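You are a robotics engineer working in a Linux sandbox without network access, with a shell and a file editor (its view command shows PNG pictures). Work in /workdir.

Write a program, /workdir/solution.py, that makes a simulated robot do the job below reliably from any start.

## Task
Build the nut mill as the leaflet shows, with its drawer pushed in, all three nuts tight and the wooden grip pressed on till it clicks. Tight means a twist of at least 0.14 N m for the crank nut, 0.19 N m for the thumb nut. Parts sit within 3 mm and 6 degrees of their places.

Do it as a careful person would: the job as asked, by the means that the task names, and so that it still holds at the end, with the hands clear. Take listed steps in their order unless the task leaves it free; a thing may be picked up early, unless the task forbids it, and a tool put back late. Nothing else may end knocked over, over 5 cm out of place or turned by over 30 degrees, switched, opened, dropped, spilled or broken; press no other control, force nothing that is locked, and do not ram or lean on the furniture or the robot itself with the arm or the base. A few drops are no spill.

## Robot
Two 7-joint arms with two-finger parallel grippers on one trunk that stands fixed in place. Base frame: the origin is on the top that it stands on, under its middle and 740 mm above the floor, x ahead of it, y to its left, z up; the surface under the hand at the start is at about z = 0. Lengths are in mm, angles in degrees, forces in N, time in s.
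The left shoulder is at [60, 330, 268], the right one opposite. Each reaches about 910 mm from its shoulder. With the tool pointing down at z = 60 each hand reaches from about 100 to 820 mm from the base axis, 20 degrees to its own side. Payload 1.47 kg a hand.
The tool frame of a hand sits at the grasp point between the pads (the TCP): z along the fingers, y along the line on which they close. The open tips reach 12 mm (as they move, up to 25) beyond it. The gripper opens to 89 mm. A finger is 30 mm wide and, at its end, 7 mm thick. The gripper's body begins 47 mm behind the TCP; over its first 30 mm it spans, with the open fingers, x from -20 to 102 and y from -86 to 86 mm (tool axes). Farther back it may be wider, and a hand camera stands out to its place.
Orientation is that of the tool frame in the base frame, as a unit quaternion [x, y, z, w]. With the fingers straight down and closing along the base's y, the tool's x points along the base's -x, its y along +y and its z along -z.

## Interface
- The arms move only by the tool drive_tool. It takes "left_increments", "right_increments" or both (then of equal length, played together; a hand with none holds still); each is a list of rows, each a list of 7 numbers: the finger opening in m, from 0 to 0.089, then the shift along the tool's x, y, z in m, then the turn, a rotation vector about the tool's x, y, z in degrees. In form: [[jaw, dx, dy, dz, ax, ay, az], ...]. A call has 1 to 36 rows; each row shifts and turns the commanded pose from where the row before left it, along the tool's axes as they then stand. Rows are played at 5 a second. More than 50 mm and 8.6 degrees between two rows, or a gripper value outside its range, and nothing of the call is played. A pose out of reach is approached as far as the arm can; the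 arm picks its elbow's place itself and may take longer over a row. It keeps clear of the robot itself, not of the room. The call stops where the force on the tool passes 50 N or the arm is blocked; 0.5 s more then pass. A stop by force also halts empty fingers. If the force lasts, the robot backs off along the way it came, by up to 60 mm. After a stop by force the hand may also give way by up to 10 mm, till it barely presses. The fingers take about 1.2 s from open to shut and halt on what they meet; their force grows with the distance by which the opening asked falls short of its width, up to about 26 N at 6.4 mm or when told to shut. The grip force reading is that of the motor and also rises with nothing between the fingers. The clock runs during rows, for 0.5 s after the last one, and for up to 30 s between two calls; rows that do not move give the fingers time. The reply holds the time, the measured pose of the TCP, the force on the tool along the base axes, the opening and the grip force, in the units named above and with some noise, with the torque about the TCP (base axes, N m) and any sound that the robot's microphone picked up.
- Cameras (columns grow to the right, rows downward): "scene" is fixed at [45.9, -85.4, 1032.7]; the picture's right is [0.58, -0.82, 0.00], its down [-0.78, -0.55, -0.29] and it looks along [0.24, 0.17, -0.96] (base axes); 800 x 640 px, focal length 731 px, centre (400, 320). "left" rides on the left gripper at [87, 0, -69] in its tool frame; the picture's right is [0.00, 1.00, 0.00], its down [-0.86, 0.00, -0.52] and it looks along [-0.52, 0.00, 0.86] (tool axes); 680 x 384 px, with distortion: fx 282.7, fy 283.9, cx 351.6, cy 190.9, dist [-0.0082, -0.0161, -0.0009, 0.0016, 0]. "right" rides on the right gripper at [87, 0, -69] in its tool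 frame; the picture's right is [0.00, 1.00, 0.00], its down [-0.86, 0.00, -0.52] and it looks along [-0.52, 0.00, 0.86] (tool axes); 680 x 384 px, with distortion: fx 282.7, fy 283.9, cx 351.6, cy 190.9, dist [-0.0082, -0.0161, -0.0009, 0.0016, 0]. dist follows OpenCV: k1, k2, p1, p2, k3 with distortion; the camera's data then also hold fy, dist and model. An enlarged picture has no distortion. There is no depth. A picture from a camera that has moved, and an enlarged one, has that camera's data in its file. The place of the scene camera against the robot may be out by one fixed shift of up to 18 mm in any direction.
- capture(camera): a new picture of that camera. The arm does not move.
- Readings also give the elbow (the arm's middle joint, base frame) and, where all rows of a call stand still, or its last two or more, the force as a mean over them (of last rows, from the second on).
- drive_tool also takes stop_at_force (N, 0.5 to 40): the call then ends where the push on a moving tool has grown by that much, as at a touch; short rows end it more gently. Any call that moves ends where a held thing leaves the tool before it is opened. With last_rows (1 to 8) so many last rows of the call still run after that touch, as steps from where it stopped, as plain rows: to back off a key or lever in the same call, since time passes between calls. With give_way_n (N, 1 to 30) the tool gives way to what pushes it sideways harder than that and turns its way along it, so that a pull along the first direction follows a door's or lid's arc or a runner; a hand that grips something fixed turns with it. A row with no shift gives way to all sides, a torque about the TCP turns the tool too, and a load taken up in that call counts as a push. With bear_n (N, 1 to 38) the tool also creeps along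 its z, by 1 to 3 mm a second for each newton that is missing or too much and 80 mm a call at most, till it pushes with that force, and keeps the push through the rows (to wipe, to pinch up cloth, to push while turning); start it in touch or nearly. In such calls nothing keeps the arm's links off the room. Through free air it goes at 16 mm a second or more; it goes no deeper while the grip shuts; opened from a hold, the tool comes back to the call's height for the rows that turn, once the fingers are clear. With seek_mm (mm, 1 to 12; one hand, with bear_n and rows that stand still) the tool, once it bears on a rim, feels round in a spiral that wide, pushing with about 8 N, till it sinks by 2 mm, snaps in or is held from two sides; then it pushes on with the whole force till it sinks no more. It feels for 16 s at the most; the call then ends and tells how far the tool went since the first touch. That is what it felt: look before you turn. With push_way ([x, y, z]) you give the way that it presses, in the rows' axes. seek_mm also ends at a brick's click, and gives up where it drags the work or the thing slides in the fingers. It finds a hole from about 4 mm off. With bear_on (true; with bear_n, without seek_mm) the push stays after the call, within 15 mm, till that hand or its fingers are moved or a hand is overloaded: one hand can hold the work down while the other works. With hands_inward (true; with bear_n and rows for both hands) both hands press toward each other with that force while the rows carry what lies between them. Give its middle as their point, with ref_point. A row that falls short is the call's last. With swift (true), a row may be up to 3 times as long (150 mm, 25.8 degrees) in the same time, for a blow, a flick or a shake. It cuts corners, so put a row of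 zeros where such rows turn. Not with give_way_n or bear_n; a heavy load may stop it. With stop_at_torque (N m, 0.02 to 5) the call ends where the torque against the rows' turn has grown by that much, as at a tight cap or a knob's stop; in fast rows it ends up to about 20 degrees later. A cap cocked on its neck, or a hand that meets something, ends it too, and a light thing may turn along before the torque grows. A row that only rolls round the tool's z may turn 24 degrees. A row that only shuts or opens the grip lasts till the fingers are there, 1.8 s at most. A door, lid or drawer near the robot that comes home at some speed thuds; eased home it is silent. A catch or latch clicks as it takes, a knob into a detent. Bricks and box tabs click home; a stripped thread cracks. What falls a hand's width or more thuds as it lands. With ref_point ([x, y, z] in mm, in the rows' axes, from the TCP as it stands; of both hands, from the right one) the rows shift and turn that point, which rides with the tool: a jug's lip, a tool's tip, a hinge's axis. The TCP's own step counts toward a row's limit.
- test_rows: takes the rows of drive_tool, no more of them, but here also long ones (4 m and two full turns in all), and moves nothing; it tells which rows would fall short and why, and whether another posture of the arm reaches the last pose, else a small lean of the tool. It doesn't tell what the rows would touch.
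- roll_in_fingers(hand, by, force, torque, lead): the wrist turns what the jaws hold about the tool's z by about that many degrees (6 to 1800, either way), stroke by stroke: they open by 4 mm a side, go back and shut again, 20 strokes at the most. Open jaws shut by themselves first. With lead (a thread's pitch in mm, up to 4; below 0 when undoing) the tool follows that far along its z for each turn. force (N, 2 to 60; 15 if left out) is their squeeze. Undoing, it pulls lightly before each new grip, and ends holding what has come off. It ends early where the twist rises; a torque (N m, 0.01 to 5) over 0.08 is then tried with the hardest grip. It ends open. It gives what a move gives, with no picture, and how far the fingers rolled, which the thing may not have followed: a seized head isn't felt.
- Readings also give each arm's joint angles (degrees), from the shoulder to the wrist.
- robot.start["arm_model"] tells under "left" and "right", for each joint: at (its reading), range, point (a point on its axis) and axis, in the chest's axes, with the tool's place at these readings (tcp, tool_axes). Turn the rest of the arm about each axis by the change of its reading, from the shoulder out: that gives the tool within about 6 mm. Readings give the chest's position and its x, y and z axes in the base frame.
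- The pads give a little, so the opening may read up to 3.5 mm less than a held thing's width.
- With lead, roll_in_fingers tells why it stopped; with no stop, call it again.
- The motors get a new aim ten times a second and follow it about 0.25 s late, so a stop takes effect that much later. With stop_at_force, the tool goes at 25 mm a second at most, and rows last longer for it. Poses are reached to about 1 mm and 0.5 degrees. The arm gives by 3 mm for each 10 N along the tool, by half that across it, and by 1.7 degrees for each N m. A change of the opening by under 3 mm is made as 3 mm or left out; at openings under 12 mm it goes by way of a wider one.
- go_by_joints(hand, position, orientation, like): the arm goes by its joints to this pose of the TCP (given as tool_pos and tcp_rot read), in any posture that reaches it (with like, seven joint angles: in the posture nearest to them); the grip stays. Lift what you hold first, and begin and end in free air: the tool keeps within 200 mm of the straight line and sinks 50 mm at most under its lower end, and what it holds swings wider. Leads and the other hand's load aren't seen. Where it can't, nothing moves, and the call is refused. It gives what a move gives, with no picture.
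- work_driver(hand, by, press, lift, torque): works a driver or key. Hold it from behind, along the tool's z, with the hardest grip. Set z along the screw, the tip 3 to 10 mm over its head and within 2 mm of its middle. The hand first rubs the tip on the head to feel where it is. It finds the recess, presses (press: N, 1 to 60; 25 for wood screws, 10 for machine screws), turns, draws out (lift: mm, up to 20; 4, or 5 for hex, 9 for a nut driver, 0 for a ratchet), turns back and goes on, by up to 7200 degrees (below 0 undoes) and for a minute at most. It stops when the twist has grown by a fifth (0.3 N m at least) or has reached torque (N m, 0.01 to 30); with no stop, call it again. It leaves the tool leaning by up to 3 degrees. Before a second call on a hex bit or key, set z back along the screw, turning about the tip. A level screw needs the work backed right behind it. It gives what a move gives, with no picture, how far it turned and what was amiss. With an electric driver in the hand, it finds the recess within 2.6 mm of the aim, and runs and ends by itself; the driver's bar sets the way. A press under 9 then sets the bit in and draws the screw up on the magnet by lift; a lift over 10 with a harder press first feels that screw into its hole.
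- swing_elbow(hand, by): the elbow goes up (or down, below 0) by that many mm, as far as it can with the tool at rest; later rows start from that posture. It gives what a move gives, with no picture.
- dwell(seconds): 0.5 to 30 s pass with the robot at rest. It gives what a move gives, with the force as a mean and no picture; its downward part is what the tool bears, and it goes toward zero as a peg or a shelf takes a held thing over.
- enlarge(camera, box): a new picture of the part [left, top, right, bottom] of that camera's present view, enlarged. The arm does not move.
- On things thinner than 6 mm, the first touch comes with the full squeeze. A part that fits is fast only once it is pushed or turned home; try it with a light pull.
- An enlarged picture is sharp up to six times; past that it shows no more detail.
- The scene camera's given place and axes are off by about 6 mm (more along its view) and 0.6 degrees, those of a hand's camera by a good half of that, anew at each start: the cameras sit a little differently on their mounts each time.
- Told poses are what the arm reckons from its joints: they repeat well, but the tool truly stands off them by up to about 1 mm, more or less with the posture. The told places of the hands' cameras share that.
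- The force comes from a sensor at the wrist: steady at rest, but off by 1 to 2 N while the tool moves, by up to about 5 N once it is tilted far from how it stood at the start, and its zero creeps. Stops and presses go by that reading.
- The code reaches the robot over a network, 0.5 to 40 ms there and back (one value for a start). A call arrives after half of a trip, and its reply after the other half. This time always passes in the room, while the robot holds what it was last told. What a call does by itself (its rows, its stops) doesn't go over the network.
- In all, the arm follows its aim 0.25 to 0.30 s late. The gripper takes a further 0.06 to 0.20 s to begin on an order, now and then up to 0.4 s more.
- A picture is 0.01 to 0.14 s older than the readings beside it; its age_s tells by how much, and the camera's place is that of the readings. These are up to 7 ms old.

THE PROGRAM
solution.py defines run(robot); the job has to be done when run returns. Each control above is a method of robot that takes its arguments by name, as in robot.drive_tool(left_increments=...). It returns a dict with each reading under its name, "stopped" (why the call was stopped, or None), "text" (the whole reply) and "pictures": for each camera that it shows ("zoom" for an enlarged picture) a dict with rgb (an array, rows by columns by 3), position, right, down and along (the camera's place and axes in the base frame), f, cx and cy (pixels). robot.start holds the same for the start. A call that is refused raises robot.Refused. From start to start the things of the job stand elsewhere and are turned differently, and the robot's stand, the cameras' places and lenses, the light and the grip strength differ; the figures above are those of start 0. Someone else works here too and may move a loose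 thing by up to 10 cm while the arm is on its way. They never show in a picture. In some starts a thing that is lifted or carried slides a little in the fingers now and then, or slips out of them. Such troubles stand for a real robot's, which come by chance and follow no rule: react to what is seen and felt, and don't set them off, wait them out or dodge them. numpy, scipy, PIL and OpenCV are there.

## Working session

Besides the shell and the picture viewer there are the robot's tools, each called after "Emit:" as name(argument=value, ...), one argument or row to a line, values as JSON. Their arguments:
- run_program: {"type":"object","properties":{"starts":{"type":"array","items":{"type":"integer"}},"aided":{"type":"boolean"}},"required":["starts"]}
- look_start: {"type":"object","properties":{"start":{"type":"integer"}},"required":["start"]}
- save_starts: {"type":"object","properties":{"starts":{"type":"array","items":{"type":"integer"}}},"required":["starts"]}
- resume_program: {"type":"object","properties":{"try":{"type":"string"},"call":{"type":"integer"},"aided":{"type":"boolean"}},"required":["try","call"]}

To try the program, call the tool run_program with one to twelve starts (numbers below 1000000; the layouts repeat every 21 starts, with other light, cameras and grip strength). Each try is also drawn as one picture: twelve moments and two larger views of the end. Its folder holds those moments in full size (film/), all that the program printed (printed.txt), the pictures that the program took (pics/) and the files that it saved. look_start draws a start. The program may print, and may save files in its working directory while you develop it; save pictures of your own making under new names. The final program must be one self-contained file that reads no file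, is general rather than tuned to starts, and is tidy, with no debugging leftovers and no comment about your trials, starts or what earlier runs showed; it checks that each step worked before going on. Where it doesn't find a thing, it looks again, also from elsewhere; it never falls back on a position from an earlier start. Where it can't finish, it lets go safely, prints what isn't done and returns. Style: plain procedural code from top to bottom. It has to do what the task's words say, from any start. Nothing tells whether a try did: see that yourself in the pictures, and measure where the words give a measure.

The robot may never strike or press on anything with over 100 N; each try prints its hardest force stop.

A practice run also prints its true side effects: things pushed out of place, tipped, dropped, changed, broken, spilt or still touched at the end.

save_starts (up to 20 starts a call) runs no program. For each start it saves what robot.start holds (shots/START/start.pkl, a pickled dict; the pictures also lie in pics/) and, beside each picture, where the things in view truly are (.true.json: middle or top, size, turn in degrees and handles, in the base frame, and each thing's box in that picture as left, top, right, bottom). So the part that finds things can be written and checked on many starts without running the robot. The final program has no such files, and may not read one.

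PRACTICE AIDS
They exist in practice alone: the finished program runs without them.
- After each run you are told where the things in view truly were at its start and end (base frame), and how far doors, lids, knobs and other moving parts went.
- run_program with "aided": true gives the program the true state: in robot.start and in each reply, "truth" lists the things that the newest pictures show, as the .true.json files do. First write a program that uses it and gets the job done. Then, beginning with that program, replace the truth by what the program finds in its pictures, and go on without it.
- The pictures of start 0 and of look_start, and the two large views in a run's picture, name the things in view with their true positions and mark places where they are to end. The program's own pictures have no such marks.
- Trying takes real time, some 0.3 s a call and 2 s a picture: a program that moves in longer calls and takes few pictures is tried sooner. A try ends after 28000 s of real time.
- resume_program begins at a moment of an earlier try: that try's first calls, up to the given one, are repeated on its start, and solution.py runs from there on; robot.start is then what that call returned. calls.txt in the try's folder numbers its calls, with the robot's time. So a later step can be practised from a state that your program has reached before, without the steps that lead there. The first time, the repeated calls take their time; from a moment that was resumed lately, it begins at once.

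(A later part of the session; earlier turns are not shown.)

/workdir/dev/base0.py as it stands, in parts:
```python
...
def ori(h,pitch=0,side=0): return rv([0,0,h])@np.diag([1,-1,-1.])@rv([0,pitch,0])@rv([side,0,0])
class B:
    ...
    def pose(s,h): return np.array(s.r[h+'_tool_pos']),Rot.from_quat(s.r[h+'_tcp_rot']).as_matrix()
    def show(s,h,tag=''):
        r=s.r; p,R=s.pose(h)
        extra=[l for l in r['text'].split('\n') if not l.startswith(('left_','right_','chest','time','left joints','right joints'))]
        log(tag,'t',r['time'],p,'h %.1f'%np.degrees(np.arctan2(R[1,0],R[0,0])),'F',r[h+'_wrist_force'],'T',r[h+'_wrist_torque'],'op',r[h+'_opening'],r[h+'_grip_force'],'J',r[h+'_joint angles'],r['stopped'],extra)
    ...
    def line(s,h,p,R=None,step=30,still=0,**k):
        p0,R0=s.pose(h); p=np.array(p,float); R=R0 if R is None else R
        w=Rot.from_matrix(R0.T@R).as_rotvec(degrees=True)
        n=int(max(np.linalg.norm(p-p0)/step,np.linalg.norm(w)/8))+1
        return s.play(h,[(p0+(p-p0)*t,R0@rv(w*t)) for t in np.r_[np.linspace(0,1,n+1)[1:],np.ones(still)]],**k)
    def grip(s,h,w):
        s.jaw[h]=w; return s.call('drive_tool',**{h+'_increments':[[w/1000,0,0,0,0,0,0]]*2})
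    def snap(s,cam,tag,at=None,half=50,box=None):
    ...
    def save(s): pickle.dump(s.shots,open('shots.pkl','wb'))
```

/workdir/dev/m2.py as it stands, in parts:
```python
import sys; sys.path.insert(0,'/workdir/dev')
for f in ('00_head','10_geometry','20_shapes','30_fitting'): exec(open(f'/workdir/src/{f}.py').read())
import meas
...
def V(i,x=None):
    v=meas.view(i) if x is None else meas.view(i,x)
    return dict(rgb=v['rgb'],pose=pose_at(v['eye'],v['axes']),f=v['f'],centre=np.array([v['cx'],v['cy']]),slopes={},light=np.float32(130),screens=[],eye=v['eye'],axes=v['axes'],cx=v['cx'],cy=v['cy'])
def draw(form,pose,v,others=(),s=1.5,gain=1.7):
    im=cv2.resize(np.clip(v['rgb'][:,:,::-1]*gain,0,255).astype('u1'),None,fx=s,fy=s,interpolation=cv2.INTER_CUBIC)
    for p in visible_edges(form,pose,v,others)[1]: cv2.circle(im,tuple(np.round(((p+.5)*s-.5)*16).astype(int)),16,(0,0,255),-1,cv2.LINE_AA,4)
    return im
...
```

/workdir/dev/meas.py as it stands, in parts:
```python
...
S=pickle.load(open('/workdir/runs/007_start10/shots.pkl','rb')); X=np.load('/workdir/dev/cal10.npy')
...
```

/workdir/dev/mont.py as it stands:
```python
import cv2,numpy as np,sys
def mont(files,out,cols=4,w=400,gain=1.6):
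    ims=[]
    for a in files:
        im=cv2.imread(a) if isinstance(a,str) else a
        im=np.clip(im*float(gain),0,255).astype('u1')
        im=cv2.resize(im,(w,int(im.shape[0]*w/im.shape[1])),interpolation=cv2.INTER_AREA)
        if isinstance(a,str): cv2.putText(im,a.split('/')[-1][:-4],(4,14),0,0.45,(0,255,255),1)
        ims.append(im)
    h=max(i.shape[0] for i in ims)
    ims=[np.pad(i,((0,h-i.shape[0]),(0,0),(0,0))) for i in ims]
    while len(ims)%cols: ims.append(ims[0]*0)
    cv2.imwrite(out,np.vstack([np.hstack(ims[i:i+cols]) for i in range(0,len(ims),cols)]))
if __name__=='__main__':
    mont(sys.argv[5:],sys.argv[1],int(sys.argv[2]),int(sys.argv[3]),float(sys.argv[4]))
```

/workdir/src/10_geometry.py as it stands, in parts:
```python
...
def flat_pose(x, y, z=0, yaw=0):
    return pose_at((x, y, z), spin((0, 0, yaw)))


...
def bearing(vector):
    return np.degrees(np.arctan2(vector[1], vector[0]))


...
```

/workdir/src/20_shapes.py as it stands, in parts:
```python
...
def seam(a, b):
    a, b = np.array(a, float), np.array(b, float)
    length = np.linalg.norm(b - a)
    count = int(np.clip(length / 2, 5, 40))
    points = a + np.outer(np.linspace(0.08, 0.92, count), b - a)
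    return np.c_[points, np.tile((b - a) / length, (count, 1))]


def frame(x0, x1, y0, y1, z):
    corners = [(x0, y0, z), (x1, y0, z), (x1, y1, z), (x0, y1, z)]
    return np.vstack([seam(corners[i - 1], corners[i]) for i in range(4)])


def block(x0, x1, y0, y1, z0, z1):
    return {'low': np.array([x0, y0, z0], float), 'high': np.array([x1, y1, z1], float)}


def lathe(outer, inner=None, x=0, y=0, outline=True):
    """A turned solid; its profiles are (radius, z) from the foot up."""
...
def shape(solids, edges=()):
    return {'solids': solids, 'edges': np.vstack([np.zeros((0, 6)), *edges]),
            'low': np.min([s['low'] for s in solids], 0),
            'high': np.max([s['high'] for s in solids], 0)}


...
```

```bash
cd /workdir && cut -c1-330 runs/009_start10/log.txt; python3 dev/mont.py dev/m.png 3 600 1.5 runs/009_start10/pics/00[1-6]*.png
```

```text
 t 20.7 [449.6 246.3 160.3] h -82.5 F [0.0, 0.5, 0.1] T [-0.07, 0.0, 0.0] op 76.2 0.0 J [14.5, -8.4, -2.3, 137.9, -0.4, 50.5, -69.9] None []
down t 25.7 [450.5 246.3  81. ] h -82.5 F [-0.3, 0.5, 1.4] T [-0.04, 0.01, 0.0] op 76.2 0.3 J [14.3, 1.4, -2.2, 142.7, 0.1, 35.9, -70.3] stopped in row 22 (left hand): the force on the tool changed by as much as was asked; the commanded pose now lies on the row's line, as far along as the tool got ["stopped in row 22 (left hand)
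 t 27.0 [449.8 246.6  86.6] h -82.5 F [0.1, 0.4, 0.2] T [-0.06, 0.01, 0.0] op 76.2 0.1 J [14.3, 0.5, -2.2, 142.6, 0.0, 37.0, -70.3] None []
 t 28.1 [449.9 246.6  86.6] h -82.5 F [0.3, 0.3, -0.2] T [-0.03, 0.04, 0.01] op 76.2 0.1 J [14.3, 0.5, -2.2, 142.6, 0.0, 37.0, -70.3] None []
grip t 29.4 [450.5 246.5  87.1] h -82.3 F [3.3, 0.6, 0.2] T [0.01, 0.13, 0.09] op 60.2 28.0 J [14.3, 0.5, -2.2, 142.5, 0.0, 36.8, -70.2] None []
lift t 30.8 [450.1 246.5  87.2] h -82.3 F [5.5, 1.0, -6.0] T [-0.04, -0.14, -0.1] op 60.2 28.1 J [14.3, 0.4, -2.2, 142.5, -0.1, 37.0, -70.1] None []
lift t 32.2 [447.1 246.7  87.7] h -82.3 F [4.0, -0.2, -13.0] T [-0.01, -0.09, -0.03] op 60.2 27.9 J [14.3, 0.1, -2.2, 142.7, -0.1, 37.7, -70.1] None []
lift t 33.0 [452.3 245.7 105.4] h -82.5 F [0.1, 0.3, 0.4] T [-0.05, 0.0, 0.0] op 40.0 0.0 J [14.3, -1.6, -2.1, 141.2, -0.1, 40.5, -70.1] stopped in row 3 (left hand): the held thing left the tool; the commanded pose is now the measured one ['stopped in row 3 (left hand): the held thing left the tool; the commanded pose is now th
lift t 34.4 [450.3 246.  106.9] h -82.5 F [0.2, 0.2, 0.1] T [-0.02, 0.02, 0.01] op 40.0 0.2 J [14.3, -2.3, -2.1, 141.5, -0.1, 40.8, -70.1] None []
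moved t 36.8 [399.7 246.1 107.1] h -37.4 F [0.2, 0.2, 0.3] T [-0.03, 0.03, 0.01] op 40.0 0.1 J [12.1, -11.4, 1.8, 151.2, 0.4, 40.1, -23.8] None []
moved t 38.2 [399.7 246.1 107. ] h -36.9 F [-0.2, 0.1, 0.3] T [-0.03, -0.03, 0.01] op 40.0 0.1 J [12.1, -11.4, 1.9, 151.2, 0.4, 40.1, -23.3] None []
moved t 40.8 [450.4 199.8 107.3] h -22.1 F [-0.2, 0.3, 0.3] T [-0.05, -0.03, 0.0] op 40.0 0.0 J [13.1, -0.2, 5.2, 139.2, 0.5, 40.9, -4.3] None []
down t 43.1 [452.  198.8  99.4] h -22.3 F [-11.2, 4.3, 26.6] T [-0.46, -0.48, -0.04] op 40.0 0.1 J [13.0, 0.2, 5.3, 140.9, 1.1, 37.0, -4.9] None [][ WARN:0@0.008] global loadsave.cpp:275 findDecoder imread_('runs/009_start10/pics/00[1-6]*.png'): can't open/read file: check file path/integrity
Traceback (most recent call last):
  File "/workdir/dev/mont.py", line 15, in <module>
    mont(sys.argv[5:],sys.argv[1],int(sys.argv[2]),int(sys.argv[3]),float(sys.argv[4]))
    ~~~~^^^^^^^^^^^^^^^^^^^^^^^^^^^^^^^^^^^^^^^^^^^^^^^^^^^^^^^^^^^^^^^^^^^^^^^^^^^^^^^
  File "/workdir/dev/mont.py", line 6, in mont
    im=np.clip(im*float(gain),0,255).astype('u1')
               ~~^~~~~~~~~~~~
TypeError: unsupported operand type(s) for *: 'NoneType' and 'float'
```

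View /workdir/dev/m.png

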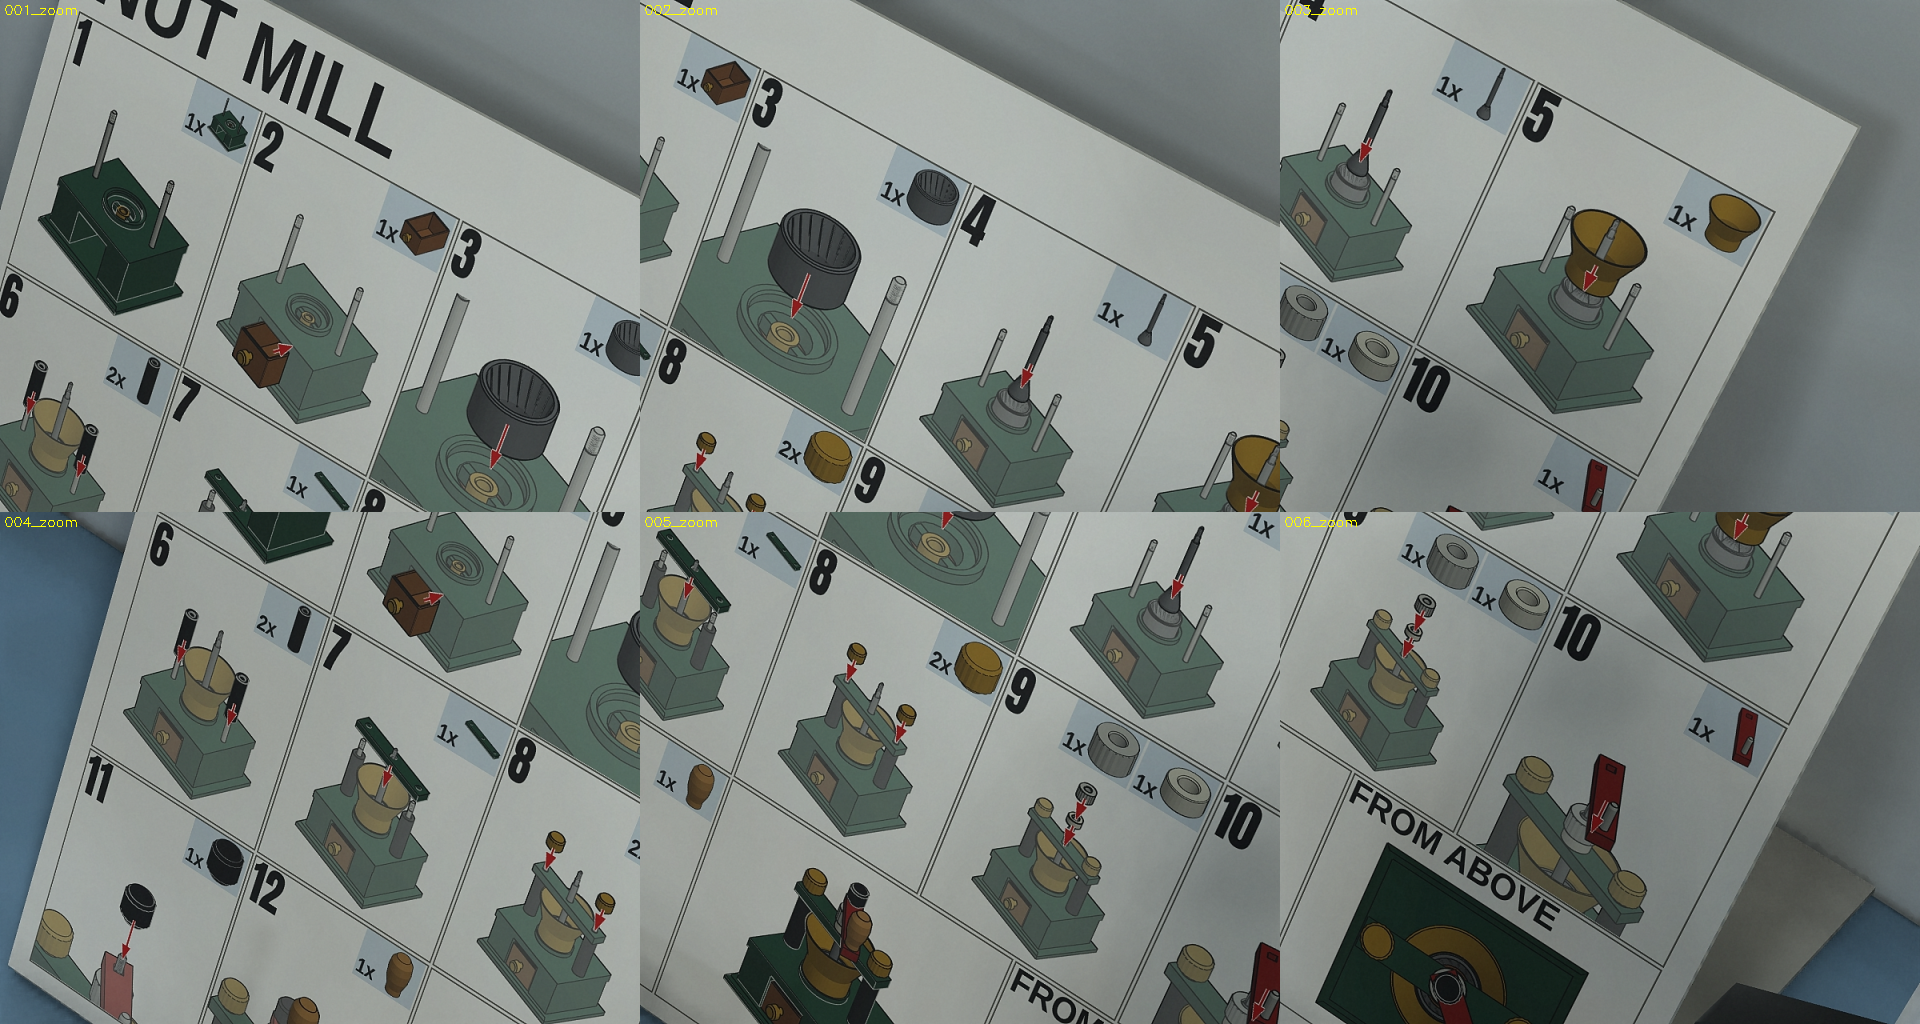

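```bash
cd /workdir && ls runs/009_start10 runs/009_start10/pics; cat runs/009_start10/calls.txt | cut -c1-100 | head -30; cat > solution.py <<'EOF'
import sys; sys.path.insert(0,'/workdir/dev')
from base0 import *
def run(robot):
    b=B(robot); L='left'
    M=[450.2,246.2]; yaw=-82.25
    b.line(L,M+[85.5],still=2)
    b.grip(L,40); b.show(L,'grip')
    p,R=b.pose(L)
    for dy in (3,6,10,15,25,40):
        b.line(L,[M[0],M[1]+dy,p[2]+2],ori(yaw),step=3,still=3); b.show(L,'drag')
    for a in (3,8,15,30,45):
        b.line(L,[M[0],M[1]+dy,p[2]+2],ori(yaw+a),step=3,still=3); b.show(L,'turn')
    b.snap(L,'a')
    b.grip(L,76); b.line(L,[M[0],M[1]+dy,260]); b.snap(L,'a')
    b.save()
EOF
```

```text
runs/009_start10:
calls.txt
film
film.png
log.txt
pics
printed.txt
shots.pkl
solution.py

runs/009_start10/pics:
000_left.json
000_left.png
000_right.json
000_right.png
000_scene.json
000_scene.png
011_left.json
011_left.png
012_zoom.json
012_zoom.png
016_left.json
016_left.png
022_left.json
022_left.png
025_left.json
025_left.png
032_left.json
032_left.png
1 0.8 s drive_tool
2 8.6 s drive_tool
3 10.0 s drive_tool
4 17.6 s drive_tool
5 19.0 s drive_tool
6 20.7 s drive_tool
7 25.7 s drive_tool
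8 25.7 s capture
9 25.8 s enlarge
10 27.0 s drive_tool
11 28.1 s dwell
12 29.4 s drive_tool
13 29.4 s capture
14 30.8 s drive_tool
15 32.2 s drive_tool
16 33.0 s drive_tool
17 34.4 s drive_tool
18 34.4 s capture
19 36.8 s drive_tool
20 36.8 s capture
21 38.2 s drive_tool
22 40.8 s drive_tool
23 43.1 s drive_tool
24 45.1 s drive_tool
25 47.0 s drive_tool
26 47.0 s capture
```

Emit:
resume_program(
  try="009_start10",
  call=11,
  aided=true,
)

```text
start 10: the program ran to its end; ended at 55 s after 17 calls; force stops 0; side effects: none; picture: runs/010_start10/film.png
truly, at the start (base frame, mm): mill body middle [451.0, 245.0, 73.0], turned -82.0 degrees; meal drawer middle [136.0, 474.0, 19.0], turned 9.0 degrees; burr ring middle [453.0, 432.0, 12.0], turned 79.0 degrees; cone shaft middle [428.0, 26.0, 73.0], turned -102.0 degrees; brass hopper middle [326.0, 568.0, 26.0], turned 12.0 degrees; bridge bar middle [384.0, 36.0, 23.0], turned -102.0 degrees; nylon bush middle [166.0, 93.0, 5.0], turned 10.0 degrees; knurled collar middle [261.0, 258.0, 8.0], turned 97.0 degrees; crank arm middle [216.0, 25.0, 16.0], turned 142.0 degrees; long spacer middle [345.0, 222.0, 30.0], turned 20.0 degrees; long spacer middle [314.0, 343.0, 30.0], turned -157.0 degrees; wooden grip middle [224.0, 115.0, 12.0], turned 100.0 degrees; crank nut middle [270.0, 165.0, 9.0], turned 154.0 degrees; thumb nut middle [145.0, 174.0, 9.0], turned 145.0 degrees; thumb nut middle [238.0, 358.0, 9.0], turned 164.0 degrees; parts board middle [387.0, 35.0, 9.0], turned -102.0 degrees
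truly, at the end (base frame, mm): mill body middle [451.0, 271.0, 73.0], turned -85.0 degrees; meal drawer middle [136.0, 474.0, 19.0], turned 9.0 degrees; burr ring middle [453.0, 432.0, 12.0], turned 79.0 degrees; cone shaft middle [428.0, 26.0, 73.0], turned -102.0 degrees; brass hopper middle [326.0, 568.0, 26.0], turned 12.0 degrees; bridge bar middle [384.0, 36.0, 23.0], turned -102.0 degrees; nylon bush middle [166.0, 93.0, 5.0], turned 10.0 degrees; knurled collar middle [261.0, 258.0, 8.0], turned 97.0 degrees; crank arm middle [216.0, 25.0, 16.0], turned 142.0 degrees; long spacer middle [345.0, 222.0, 30.0], turned 20.0 degrees; long spacer middle [314.0, 343.0, 30.0], turned -157.0 degrees; wooden grip middle [224.0, 115.0, 12.0], turned 100.0 degrees; crank nut middle [270.0, 165.0, 9.0], turned 154.0 degrees; thumb nut middle [145.0, 174.0, 9.0], turned 145.0 degrees; thumb nut middle [238.0, 358.0, 9.0], turned 164.0 degrees; leaflet middle [645.0, 264.0, 135.0], turned -89.0 degrees
```

```bash
cd /workdir && cat > dev/lg.sh <<'EOF'
#!/bin/bash
# compact log of newest (or given) run
d=${1:-$(ls -d /workdir/runs/* | tail -1)}
sed -e 's/ J \[[^]]*\]//' -e 's/None \[\]//' $d/log.txt | cut -c1-${2:-230}
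EOF
chmod +x dev/lg.sh; dev/lg.sh
```

```text
grip t 30.8 [450.9 245.3  86.9] h -82.3 F [2.5, -1.4, 0.6] T [-0.01, -0.3, 0.13] op 60.2 27.8 
drag t 32.4 [450.6 245.7  87. ] h -82.5 F [7.3, -8.0, -4.8] T [-0.21, 0.03, 0.11] op 60.2 27.8 
drag t 34.1 [448.1 252.   87.2] h -82.5 F [1.3, -9.3, -5.7] T [-0.15, -0.31, -0.09] op 60.2 27.9 
drag t 35.7 [447.9 256.   87.4] h -82.1 F [-1.4, -9.4, -5.6] T [-0.15, -0.3, 0.02] op 60.2 28.0 
drag t 37.3 [448.5 261.9  87.8] h -82.6 F [-3.2, -8.0, -7.9] T [-0.07, -0.23, -0.11] op 60.2 27.9 
drag t 39.2 [450.1 271.4  88.6] h -81.9 F [-2.9, -8.1, -7.3] T [-0.16, -0.15, -0.09] op 60.2 27.6 
drag t 40.6 [453.4 283.4  94.3] h -81.5 F [-0.2, 0.5, 0.4] T [-0.04, 0.0, 0.01] op 40.0 0.7 stopped in row 4 (left hand): the held thing left the tool; the commanded pose is now the measured one ['stopped in row 4 (left hand): the
turn t 42.3 [453.1 283.9  93.9] h -79.5 F [0.1, -3.2, 8.0] T [-0.09, 0.05, 0.01] op 40.0 0.3 
turn t 44.6 [451.9 285.2  94.1] h -74.2 F [-1.4, -3.0, 18.9] T [-0.07, 0.27, 0.07] op 38.1 3.1 
turn t 46.2 [451.7 287.2  93.5] h -67.8 F [-4.0, -1.9, 28.1] T [-0.04, 0.31, -0.16] op 39.7 6.4 
turn t 48.6 [452.3 287.3  88. ] h -51.2 F [3.0, 0.2, 21.5] T [0.15, 0.06, 0.07] op 42.9 8.1 
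turn t 50.8 [447.3 286.4  82.4] h -37.8 F [2.3, 1.0, 13.3] T [0.05, 0.17, -0.02] op 44.2 6.6 
```

```bash
cd /workdir && cat > solution.py <<'EOF'
import sys; sys.path.insert(0,'/workdir/dev')
from base0 import *
def run(robot):
    b=B(robot); L='left'
    M=[450.2,246.2]; yaw=-82.25
    b.line(L,M+[85.5],still=2)
    b.grip(L,40); b.show(L,'grip')
    for dy in (10,30,60):
        p,R=b.pose(L)
        b.line(L,[M[0],M[1]+dy,p[2]],ori(yaw),step=4,still=1,bear_n=2); b.show(L,'drag')
    for a in (5,15,30,45,60):
        p,R=b.pose(L)
        b.line(L,[M[0],M[1]+dy,p[2]],ori(yaw+a),step=3,still=2,bear_n=2); b.show(L,'turn')
    p,R=b.pose(L)
    b.line(L,[M[0]-20,M[1]+dy,p[2]],ori(yaw+a+30),step=3,still=2,bear_n=2); b.show(L,'both')
    b.snap(L,'a')
    b.grip(L,76); b.line(L,[M[0]-20,M[1]+dy,260]); b.snap(L,'a')
    b.save()
EOF
```

```text
(no output)
```

Emit:
resume_program(
  try="009_start10",
  call=11,
  aided=true,
)

```text
start 10: the program ran to its end; ended at 52 s after 15 calls; force stops 1, the hardest at 74 N; side effects: none; picture: runs/011_start10/film.png
truly, at the start (base frame, mm): mill body middle [451.0, 245.0, 73.0], turned -82.0 degrees; meal drawer middle [136.0, 474.0, 19.0], turned 9.0 degrees; burr ring middle [453.0, 432.0, 12.0], turned 79.0 degrees; cone shaft middle [428.0, 26.0, 73.0], turned -102.0 degrees; brass hopper middle [326.0, 568.0, 26.0], turned 12.0 degrees; bridge bar middle [384.0, 36.0, 23.0], turned -102.0 degrees; nylon bush middle [166.0, 93.0, 5.0], turned 10.0 degrees; knurled collar middle [261.0, 258.0, 8.0], turned 97.0 degrees; crank arm middle [216.0, 25.0, 16.0], turned 142.0 degrees; long spacer middle [345.0, 222.0, 30.0], turned 20.0 degrees; long spacer middle [314.0, 343.0, 30.0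], turned -157.0 degrees; wooden grip middle [224.0, 115.0, 12.0], turned 100.0 degrees; crank nut middle [270.0, 165.0, 9.0], turned 154.0 degrees; thumb nut middle [145.0, 174.0, 9.0], turned 145.0 degrees; thumb nut middle [238.0, 358.0, 9.0], turned 164.0 degrees; parts board middle [387.0, 35.0, 9.0], turned -102.0 degrees
truly, at the end (base frame, mm): mill body middle [448.0, 288.0, 73.0], turned -43.0 degrees; meal drawer middle [136.0, 474.0, 19.0], turned 9.0 degrees; burr ring middle [453.0, 432.0, 12.0], turned 79.0 degrees; cone shaft middle [428.0, 26.0, 73.0], turned -102.0 degrees; brass hopper middle [326.0, 568.0, 26.0], turned 12.0 degrees; bridge bar middle [384.0, 36.0, 23.0], turned -102.0 degrees; nylon bush middle [166.0, 93.0, 5.0], turned 10.0 degrees; knurled collar middle [261.0, 258.0, 8.0], turned 97.0 degrees; crank arm middle [216.0, 25.0, 16.0], turned 142.0 degrees; long spacer middle [345.0, 222.0, 30.0], turned 20.0 degrees; long spacer middle [314.0, 343.0, 30.0], turned -157.0 degrees; wooden grip middle [224.0, 115.0, 12.0], turned 100.0 degrees; crank nut middle [270.0, 165.0, 9.0], turned 154.0 degrees; thumb nut middle [145.0, 174.0, 9.0], turned 145.0 degrees; thumb nut middle [238.0, 358.0, 9.0], turned 164.0 degrees; leaflet middle [658.0, 268.0, 135.0], turned -90.0 degrees
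```

```bash
cd /workdir && dev/lg.sh
```

```text
grip t 30.8 [450.9 245.3  86.9] h -82.3 F [2.5, -1.4, 0.6] T [-0.01, -0.3, 0.13] op 60.2 27.8 
drag t 32.2 [449.9 250.2  86.4] h -82.9 F [2.0, -13.3, 1.8] T [-0.21, -0.12, 0.04] op 60.2 27.8 
drag t 34.3 [447.6 277.   85.3] h -82.1 F [-3.7, -12.4, 2.1] T [-0.29, 0.13, -0.02] op 60.2 27.5 
drag t 37.2 [446.9 312.3  88.2] h -82.0 F [-9.9, -0.3, 5.7] T [0.53, 0.23, -0.27] op 43.2 16.2 
turn t 39.5 [453.4 307.9  90.2] h -76.3 F [-1.6, -1.1, -0.2] T [1.11, -0.05, 0.21] op 42.9 8.8 stopped in row 5 (left hand): the held thing left the tool; the commanded pose is now the measured one ['stopped in row 5 (left hand): 
turn t 40.6 [451.1 310.1  90.7] h -71.3 F [-0.7, 3.1, 0.5] T [0.29, -0.06, 0.06] op 35.5 0.5 stopped in row 3 (left hand): the held thing left the tool; the commanded pose is now the measured one ['stopped in row 3 (left hand): th
turn t 42.7 [448.1 309.8  90.8] h -53.0 F [0.0, 7.7, -0.1] T [1.86, 1.39, -0.4] op 42.2 15.6 
turn t 44.1 [443.3 306.8  92.1] h -40.2 F [-8.5, 7.6, 2.7] T [1.64, 2.97, -2.07] op 41.3 15.1 
turn t 45.2 [441. 306.  94.] h -37.3 F [-0.5, -1.1, 9.5] T [-0.47, 0.06, -0.44] op 39.7 5.7 stopped in row 3 (left hand): the force on the tool passed its limit at 74 N (the readings are from after the stop); the commanded pose is
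both t 47.6 [434.8 306.4  98.5] h 10.0 F [11.0, 5.1, 3.0] T [-0.04, 0.66, -0.34] op 40.0 0.0 None ['stops so far: 1, the hardest at 74 N']
```

```bash
cd /workdir && python3 -c "
import json,numpy as np,glob
for s in range(20):
    T={}
    for f in glob.glob(f'shots/{s}/pics/*.true.json'):
        for o in json.load(open(f))['things']: T[o['name']]=o
    m=T.get('mill body')
    if not m: print(s,'no mill'); continue
    a=np.radians(m['yaw']-90); e=np.array(m['centre'][:2])+170*np.array([np.cos(a),np.sin(a)])
    l=T.get('leaflet'); b=T.get('parts board')
    print(s,m['centre'][:2],m['yaw'],'end',e.round(),'dR %.0f'%np.hypot(m['centre'][0]-60,m['centre'][1]+330),'leaflet',l and (l['centre'][:2],l['yaw']),'board',b and (b['centre'][:2],b['yaw']))
"; python3 dev/mont.py dev/m.png 3 620 1.6 shots/4/pics/000_scene.png shots/5/pics/000_scene.png shots/19/pics/000_scene.png
```

```text
0 [384.0, 38.0] 4.0 end [ 396. -132.] dR 490 leaflet None board ([467.0, -149.0], -93.0)
1 [400.0, 69.0] -90.0 end [230.  69.] dR 524 leaflet None board ([374.0, -130.0], -94.0)
2 [390.0, 449.0] -78.0 end [224. 414.] dR 846 leaflet None board None
3 [557.0, 407.0] -6.0 end [539. 238.] dR 889 leaflet ([647.0, 60.0], -90.0) board None
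4 [454.0, 489.0] 97.0 end [623. 510.] dR 909 leaflet None board None
5 [444.0, 494.0] 101.0 end [611. 526.] dR 909 leaflet None board None
6 [402.0, 348.0] -92.0 end [232. 354.] dR 759 leaflet None board None
7 [230.0, 472.0] -158.0 end [166. 630.] dR 820 leaflet None board None
8 [346.0, 57.0] -20.0 end [ 288. -103.] dR 481 leaflet None board ([421.0, -166.0], -93.0)
9 [445.0, 173.0] -84.0 end [276. 155.] dR 633 leaflet None board ([406.0, -36.0], -84.0)
10 [451.0, 245.0] -82.0 end [283. 221.] dR 695 leaflet None board ([387.0, 35.0], -102.0)
11 [400.0, 72.0] -109.0 end [239. 127.] dR 527 leaflet None board ([439.0, -170.0], -84.0)
12 [438.0, 413.0] -175.0 end [423. 582.] dR 834 leaflet None board None
13 [482.0, 381.0] -179.0 end [479. 551.] dR 827 leaflet None board ([451.0, -156.0], -72.0)
14 [275.0, 472.0] -172.0 end [251. 640.] dR 830 leaflet None board None
15 [328.0, 439.0] -75.0 end [164. 395.] dR 814 leaflet None board None
16 [412.0, 319.0] 113.0 end [568. 385.] dR 738 leaflet ([647.0, -480.0], -90.0) board None
17 [325.0, 81.0] -38.0 end [220. -53.] dR 489 leaflet None board ([456.0, -183.0], -92.0)
18 [235.0, 47.0] 160.0 end [293. 207.] dR 416 leaflet None board ([419.0, 26.0], -88.0)
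19 [396.0, 230.0] 88.0 end [566. 224.] dR 653 leaflet ([646.0, 146.0], -93.0) board ([441.0, -39.0], -84.0)
```

View /workdir/dev/m.png

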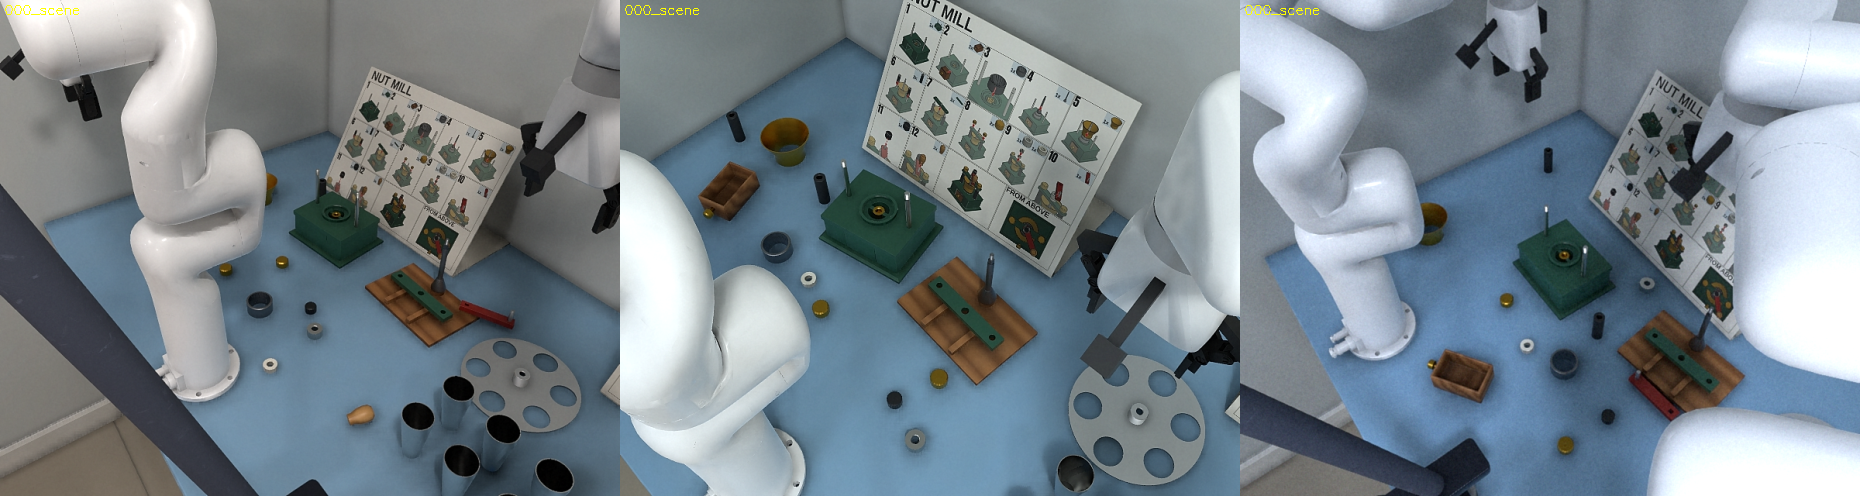

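```bash
cd /workdir
python3 -c "
import sys; sys.path.insert(0,'dev')
from meas import *
from mont import mont
ids=[45,46,47,49,50,52,53,55,58,61,62,64,66,67,70,72,73,74,75,76,77,79,80,83]
mont([S[i]['pic']['rgb'][:,100:580,::-1] for i in ids],'dev/m.png',6,320,1.6)"
```

```text
(no output)
```

View /workdir/dev/m.png

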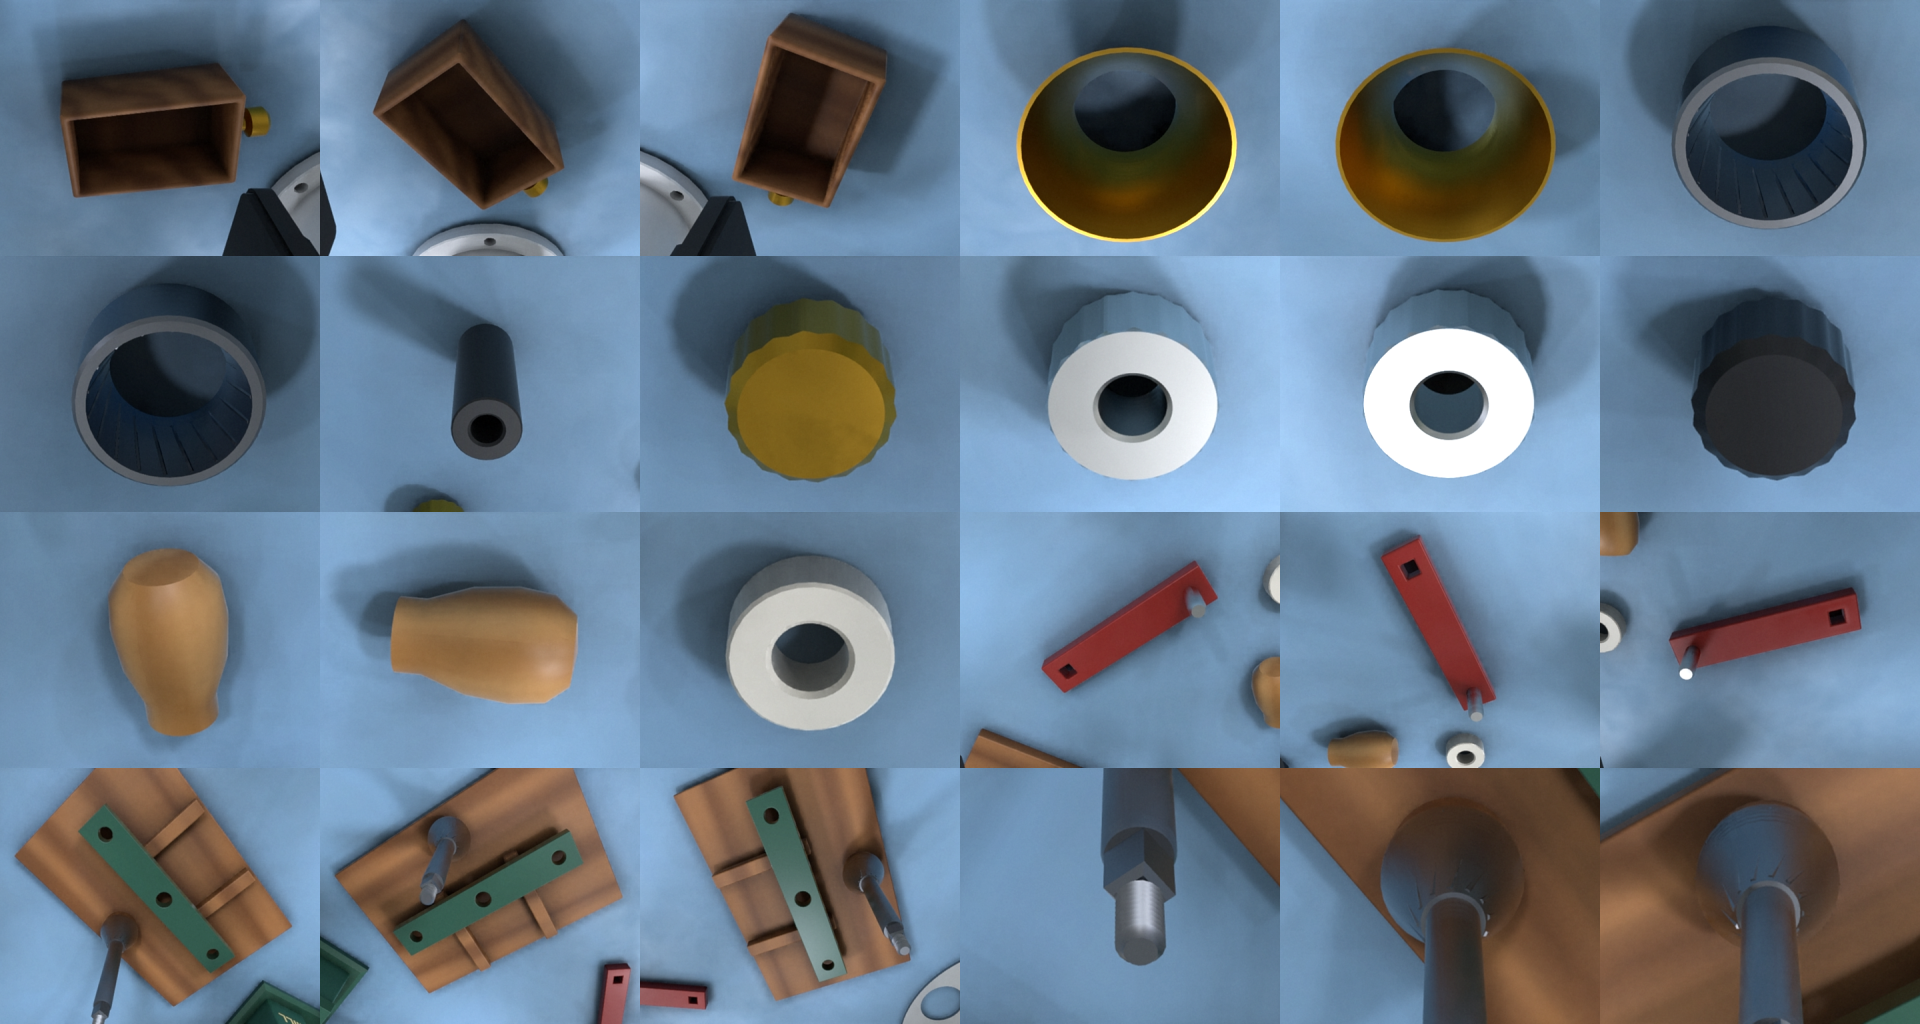

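```bash
cd /workdir && cat > src/25_parts.py <<'EOF'
# ---------------------------------------------------------------------------------------------
# The mill's parts. Each has its origin under its middle, with z up as it is built in.
# ---------------------------------------------------------------------------------------------

POST_X = 58
CRANK_THROW = 78


def uprights(x0, x1, y0, y1, z0, z1):
    return np.vstack([seam((x, y, z0), (x, y, z1)) for x in (x0, x1) for y in (y0, y1)])


def box_edges(x0, x1, y0, y1, z0, z1):
    return np.vstack([frame(x0, x1, y0, y1, z0), frame(x0, x1, y0, y1, z1), uprights(x0, x1, y0, y1, z0, z1)])


def body_shape():
    """The posts stand along x; the drawer's slot opens toward -y."""
    solids = [block(-80, 80, -65, 65, 0, 6), block(-76, 76, -61, 61, 6, 9), block(-72, 72, -56, 56, 52, 62),
              block(-70, -29, -54, 54, 9, 52), block(29, 70, -54, 54, 9, 52), block(-30, 30, 34, 54, 9, 52),
              lathe([(30, 62), (30, 69.8)], [(25.7, 62), (25.7, 69.8)], outline=False)]
    edges = [frame(-80, 80, -65, 65, 6), frame(-72, 72, -56, 56, 62), rim(30, 69.8), rim(25.7, 69.8),
             rim(9, 63.9), rim(5.5, 63.9), rim(17, 63.9)]
    for x in (-POST_X, POST_X):
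        solids.append(lathe([(4, 62), (4, 144.8), (3, 146)], x=x))
        edges.append(rim(3, 146, x))
    return shape(solids, edges)


def drawer_shape():
    """The knob is at -y."""
    solids = [block(-27.5, 27.5, -33.5, 53.5, 0, 3), block(-27.5, 27.5, -33.5, -29.5, 0, 38),
              block(-27.5, 27.5, 50.5, 53.5, 0, 38), block(-27.5, -24.5, -33.5, 53.5, 0, 38),
              block(24.5, 27.5, -33.5, 53.5, 0, 38), block(-6, 6, -53.5, -33.5, 12, 26)]
    knob = [seam((x, -53.5, 19), (x, -45, 19)) for x in (-8, 8)]
    knob += [rim(8, y)[:, [0, 2, 1, 3, 5, 4]] + [0, 0, 19, 0, 0, 0] for y in (-53.5, -45)]
    return shape(solids, [box_edges(-27.5, 27.5, -33.5, 53.5, 0, 38), frame(-24.5, 24.5, -29.5, 50.5, 38), *knob])


def sleeve_shape(radius, height, bore, chamfer):
    body = lathe([(radius, 0), (radius, height)], [(bore, 0), (bore, height)])
    return shape([body], [rim(r, z) for r in (radius - chamfer, bore + 0.7) for z in (0, height)])


def nut_shape(radius):
    body = lathe([(radius - 0.25, 0), (radius - 0.25, 16), (radius - 2, 18)])
    return shape([body], [rim(radius - 2, 18), rim(radius - 0.25, 16), rim(radius - 0.25, 0), rim(4.5, 0)])


def ring_shape():
    body = lathe([(24, 0), (24, 23), (22.9, 24)], [(15.5, 0), (20.4, 24)])
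    return shape([body], [rim(22.9, 24), rim(20.4, 24), rim(24, 23), rim(15.5, 0), rim(24, 0)])


def hopper_shape():
    body = lathe([(26.3, 0), (26.3, 12), (42.3, 52)], [(24.3, 0), (24.3, 12), (40.7, 52)])
    return shape([body], [rim(42.3, 52), rim(40.7, 52), rim(24.3, 0), rim(26.3, 0)])


def shaft_shape():
    """The sides of its square face along x and y."""
    solids = [lathe([(4, 0), (4, 9)]), lathe([(14.5, 9), (6, 31.3)]), lathe([(5, 31.3), (5, 104)]),
              block(-3.4, 3.4, -3.4, 3.4, 104, 111), lathe([(3, 111), (3, 122.5), (2, 124)])]
    return shape(solids, [rim(14.5, 9), rim(6, 31.3), rim(5, 104), rim(2, 124),
                          frame(-3.3, 3.3, -3.3, 3.3, 111), uprights(-3.5, 3.5, -3.5, 3.5, 104, 111)])


def bar_shape():
    holes = [rim(r, z, x) for r, x in ((4.9, -POST_X), (6, 0), (4.9, POST_X)) for z in (0, 10)]
    return shape([block(-71, 71, -12, 12, 0, 10)], [box_edges(-71, 71, -12, 12, 0, 10), *holes])


def crank_shape():
    """The origin is under the square hole; the pin is at +x."""
    solids = [block(-11, 86, -10, 10, 0, 8), lathe([(4, 8), (4, 31), (3, 32)], x=CRANK_THROW)]
    holes = [frame(-3.8, 3.8, -3.8, 3.8, z) for z in (0, 8)]
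    return shape(solids, [box_edges(-11, 86, -10, 10, 0, 8), *holes, rim(3, 32, CRANK_THROW)])


def grip_shape():
    body = lathe([(8.4, 0), (8.2, 6), (11.8, 17), (13, 27), (12, 34), (8, 40)])
    return shape([body], [rim(8.4, 0), rim(8, 40), rim(4.5, 0)])


def board_shape():
    """The bar lies along x on the rails; the shaft stands at +y."""
    solids, edges = [block(-90, 90, -62, 62, 0, 10)], [box_edges(-90, 90, -62, 62, 0, 10)]
    for x in (-22, 22):
        solids.append(block(x - 3, x + 3, -55, 15, 10, 18))
        edges.append(frame(x - 3, x + 3, -55, 15, 18))
    return shape(solids, edges)


SHAPES = {
    'body': body_shape(), 'drawer': drawer_shape(), 'ring': ring_shape(), 'shaft': shaft_shape(),
    'hopper': hopper_shape(), 'spacer': sleeve_shape(10, 60, 4.5, 0), 'bar': bar_shape(),
    'thumb nut': nut_shape(13), 'bush': sleeve_shape(12, 10, 5.5, 0.5), 'collar': sleeve_shape(13.8, 15, 5.5, 0.3),
    'crank': crank_shape(), 'crank nut': nut_shape(11), 'grip': grip_shape(), 'board': board_shape(),
}
EOF
sed -i "s/'20_shapes','30_fitting'/'20_shapes','25_parts','30_fitting'/" dev/m2.py
cat > /tmp/a.py <<'EOF'
import sys; sys.path.insert(0,'/workdir/dev')
from m2 import *
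from mont import mont
T={'drawer':((136,474,0,9),[45,46,47]),'hopper':((326,568,0,0),[48,49,50]),'ring':((453,432,0,0),[51,52,53]),'spacer':((314,343,0,0),[54,55,56]),'thumb nut':((238,358,0,0),[57,58,59]),'collar':((261,258,0,0),[60,61,62]),'crank nut':((270,165,0,0),[63,64,65]),'bush':((166,93,0,0),[69,70,71]),
'crank':((216-37.5*np.cos(np.radians(142)),25-37.5*np.sin(np.radians(142)),0,142),[72,73,74]),'bar':((384,36,18,-102),[75,76,77]),'board':((387,35,0,-102),[75,76,77]),'shaft':((428,26,11,-102),list(range(78,87)))}
P={}
for k,(p,ids) in T.items():
    vs=[V(i) for i in ids]; p0=flat_pose(*p)
    if k=='crank':
        c=[fit(SHAPES[k],q,vs,[3,3,1,0,0,3],(4,2,1,.6,.4,.3)) for q in (p0,flat_pose(216+37.5*np.cos(np.radians(142)),25+37.5*np.sin(np.radians(142)),0,142+180))]; p1,m=max(c,key=lambda a:a[1])
    else: p1,m=fit(SHAPES[k],p0,vs,[3,3,1,0,0,3],(4,2,1,.6,.4,.3))
    print(k,p1[:3,3],'%.1f'%bearing(p1[:3,0]),'%.2f'%m,[ '%.2f'%fit(SHAPES[k],p1,[v],[1,1,0,0,0,1])[1] for v in vs]); P[k]=p1
import pickle; pickle.dump(P,open('/tmp/P.pkl','wb'))
ims=[draw(SHAPES[k],P[k],V(i),s=1.2,gain=1.5)[:,120:700] for k,i in (('drawer',45),('drawer',46),('crank',72),('crank',74),('board',75),('board',76),('hopper',48),('shaft',79),('shaft',78))]
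mont(ims,'/workdir/dev/m.png',3,580,1)
EOF
python3 /tmp/a.py
```

```text
drawer [134.93 473.81  -0.05] 8.8 0.36 ['0.40', '0.35', '0.43']
hopper [325.58 568.65  -0.21] 0.0 0.51 ['0.69', '0.61', '0.66']
ring [452.46 432.25  -0.26] 0.0 0.54 ['0.55', '0.70', '0.63']
spacer [312.98 343.51  -0.04] -0.0 0.57 ['0.55', '0.69', '0.69']
thumb nut [237.19 359.12  -0.43] -0.0 0.58 ['0.59', '0.62', '0.65']
collar [260.02 258.88  -0.43] 0.0 0.64 ['0.69', '0.81', '0.84']
crank nut [269.34 165.69  -0.29] -0.0 0.54 ['0.57', '0.61', '0.69']
bush [165.45  94.24  -0.21] 0.0 0.64 ['0.59', '0.72', '0.77']
crank [245.38   3.07   0.58] 142.5 0.48 ['0.66', '0.47', '0.46']
bar [383.08  36.65  17.65] -101.8 0.50 ['0.52', '0.59', '0.55']
board [386.01  36.07  -0.03] -101.6 0.17 ['0.26', '0.20', '0.22']
shaft [427.44  27.34  10.87] -102.0 0.49 ['0.45', '0.58', '0.60', '0.49', '0.70', '0.62', '0.48', '0.70', '0.69']
```

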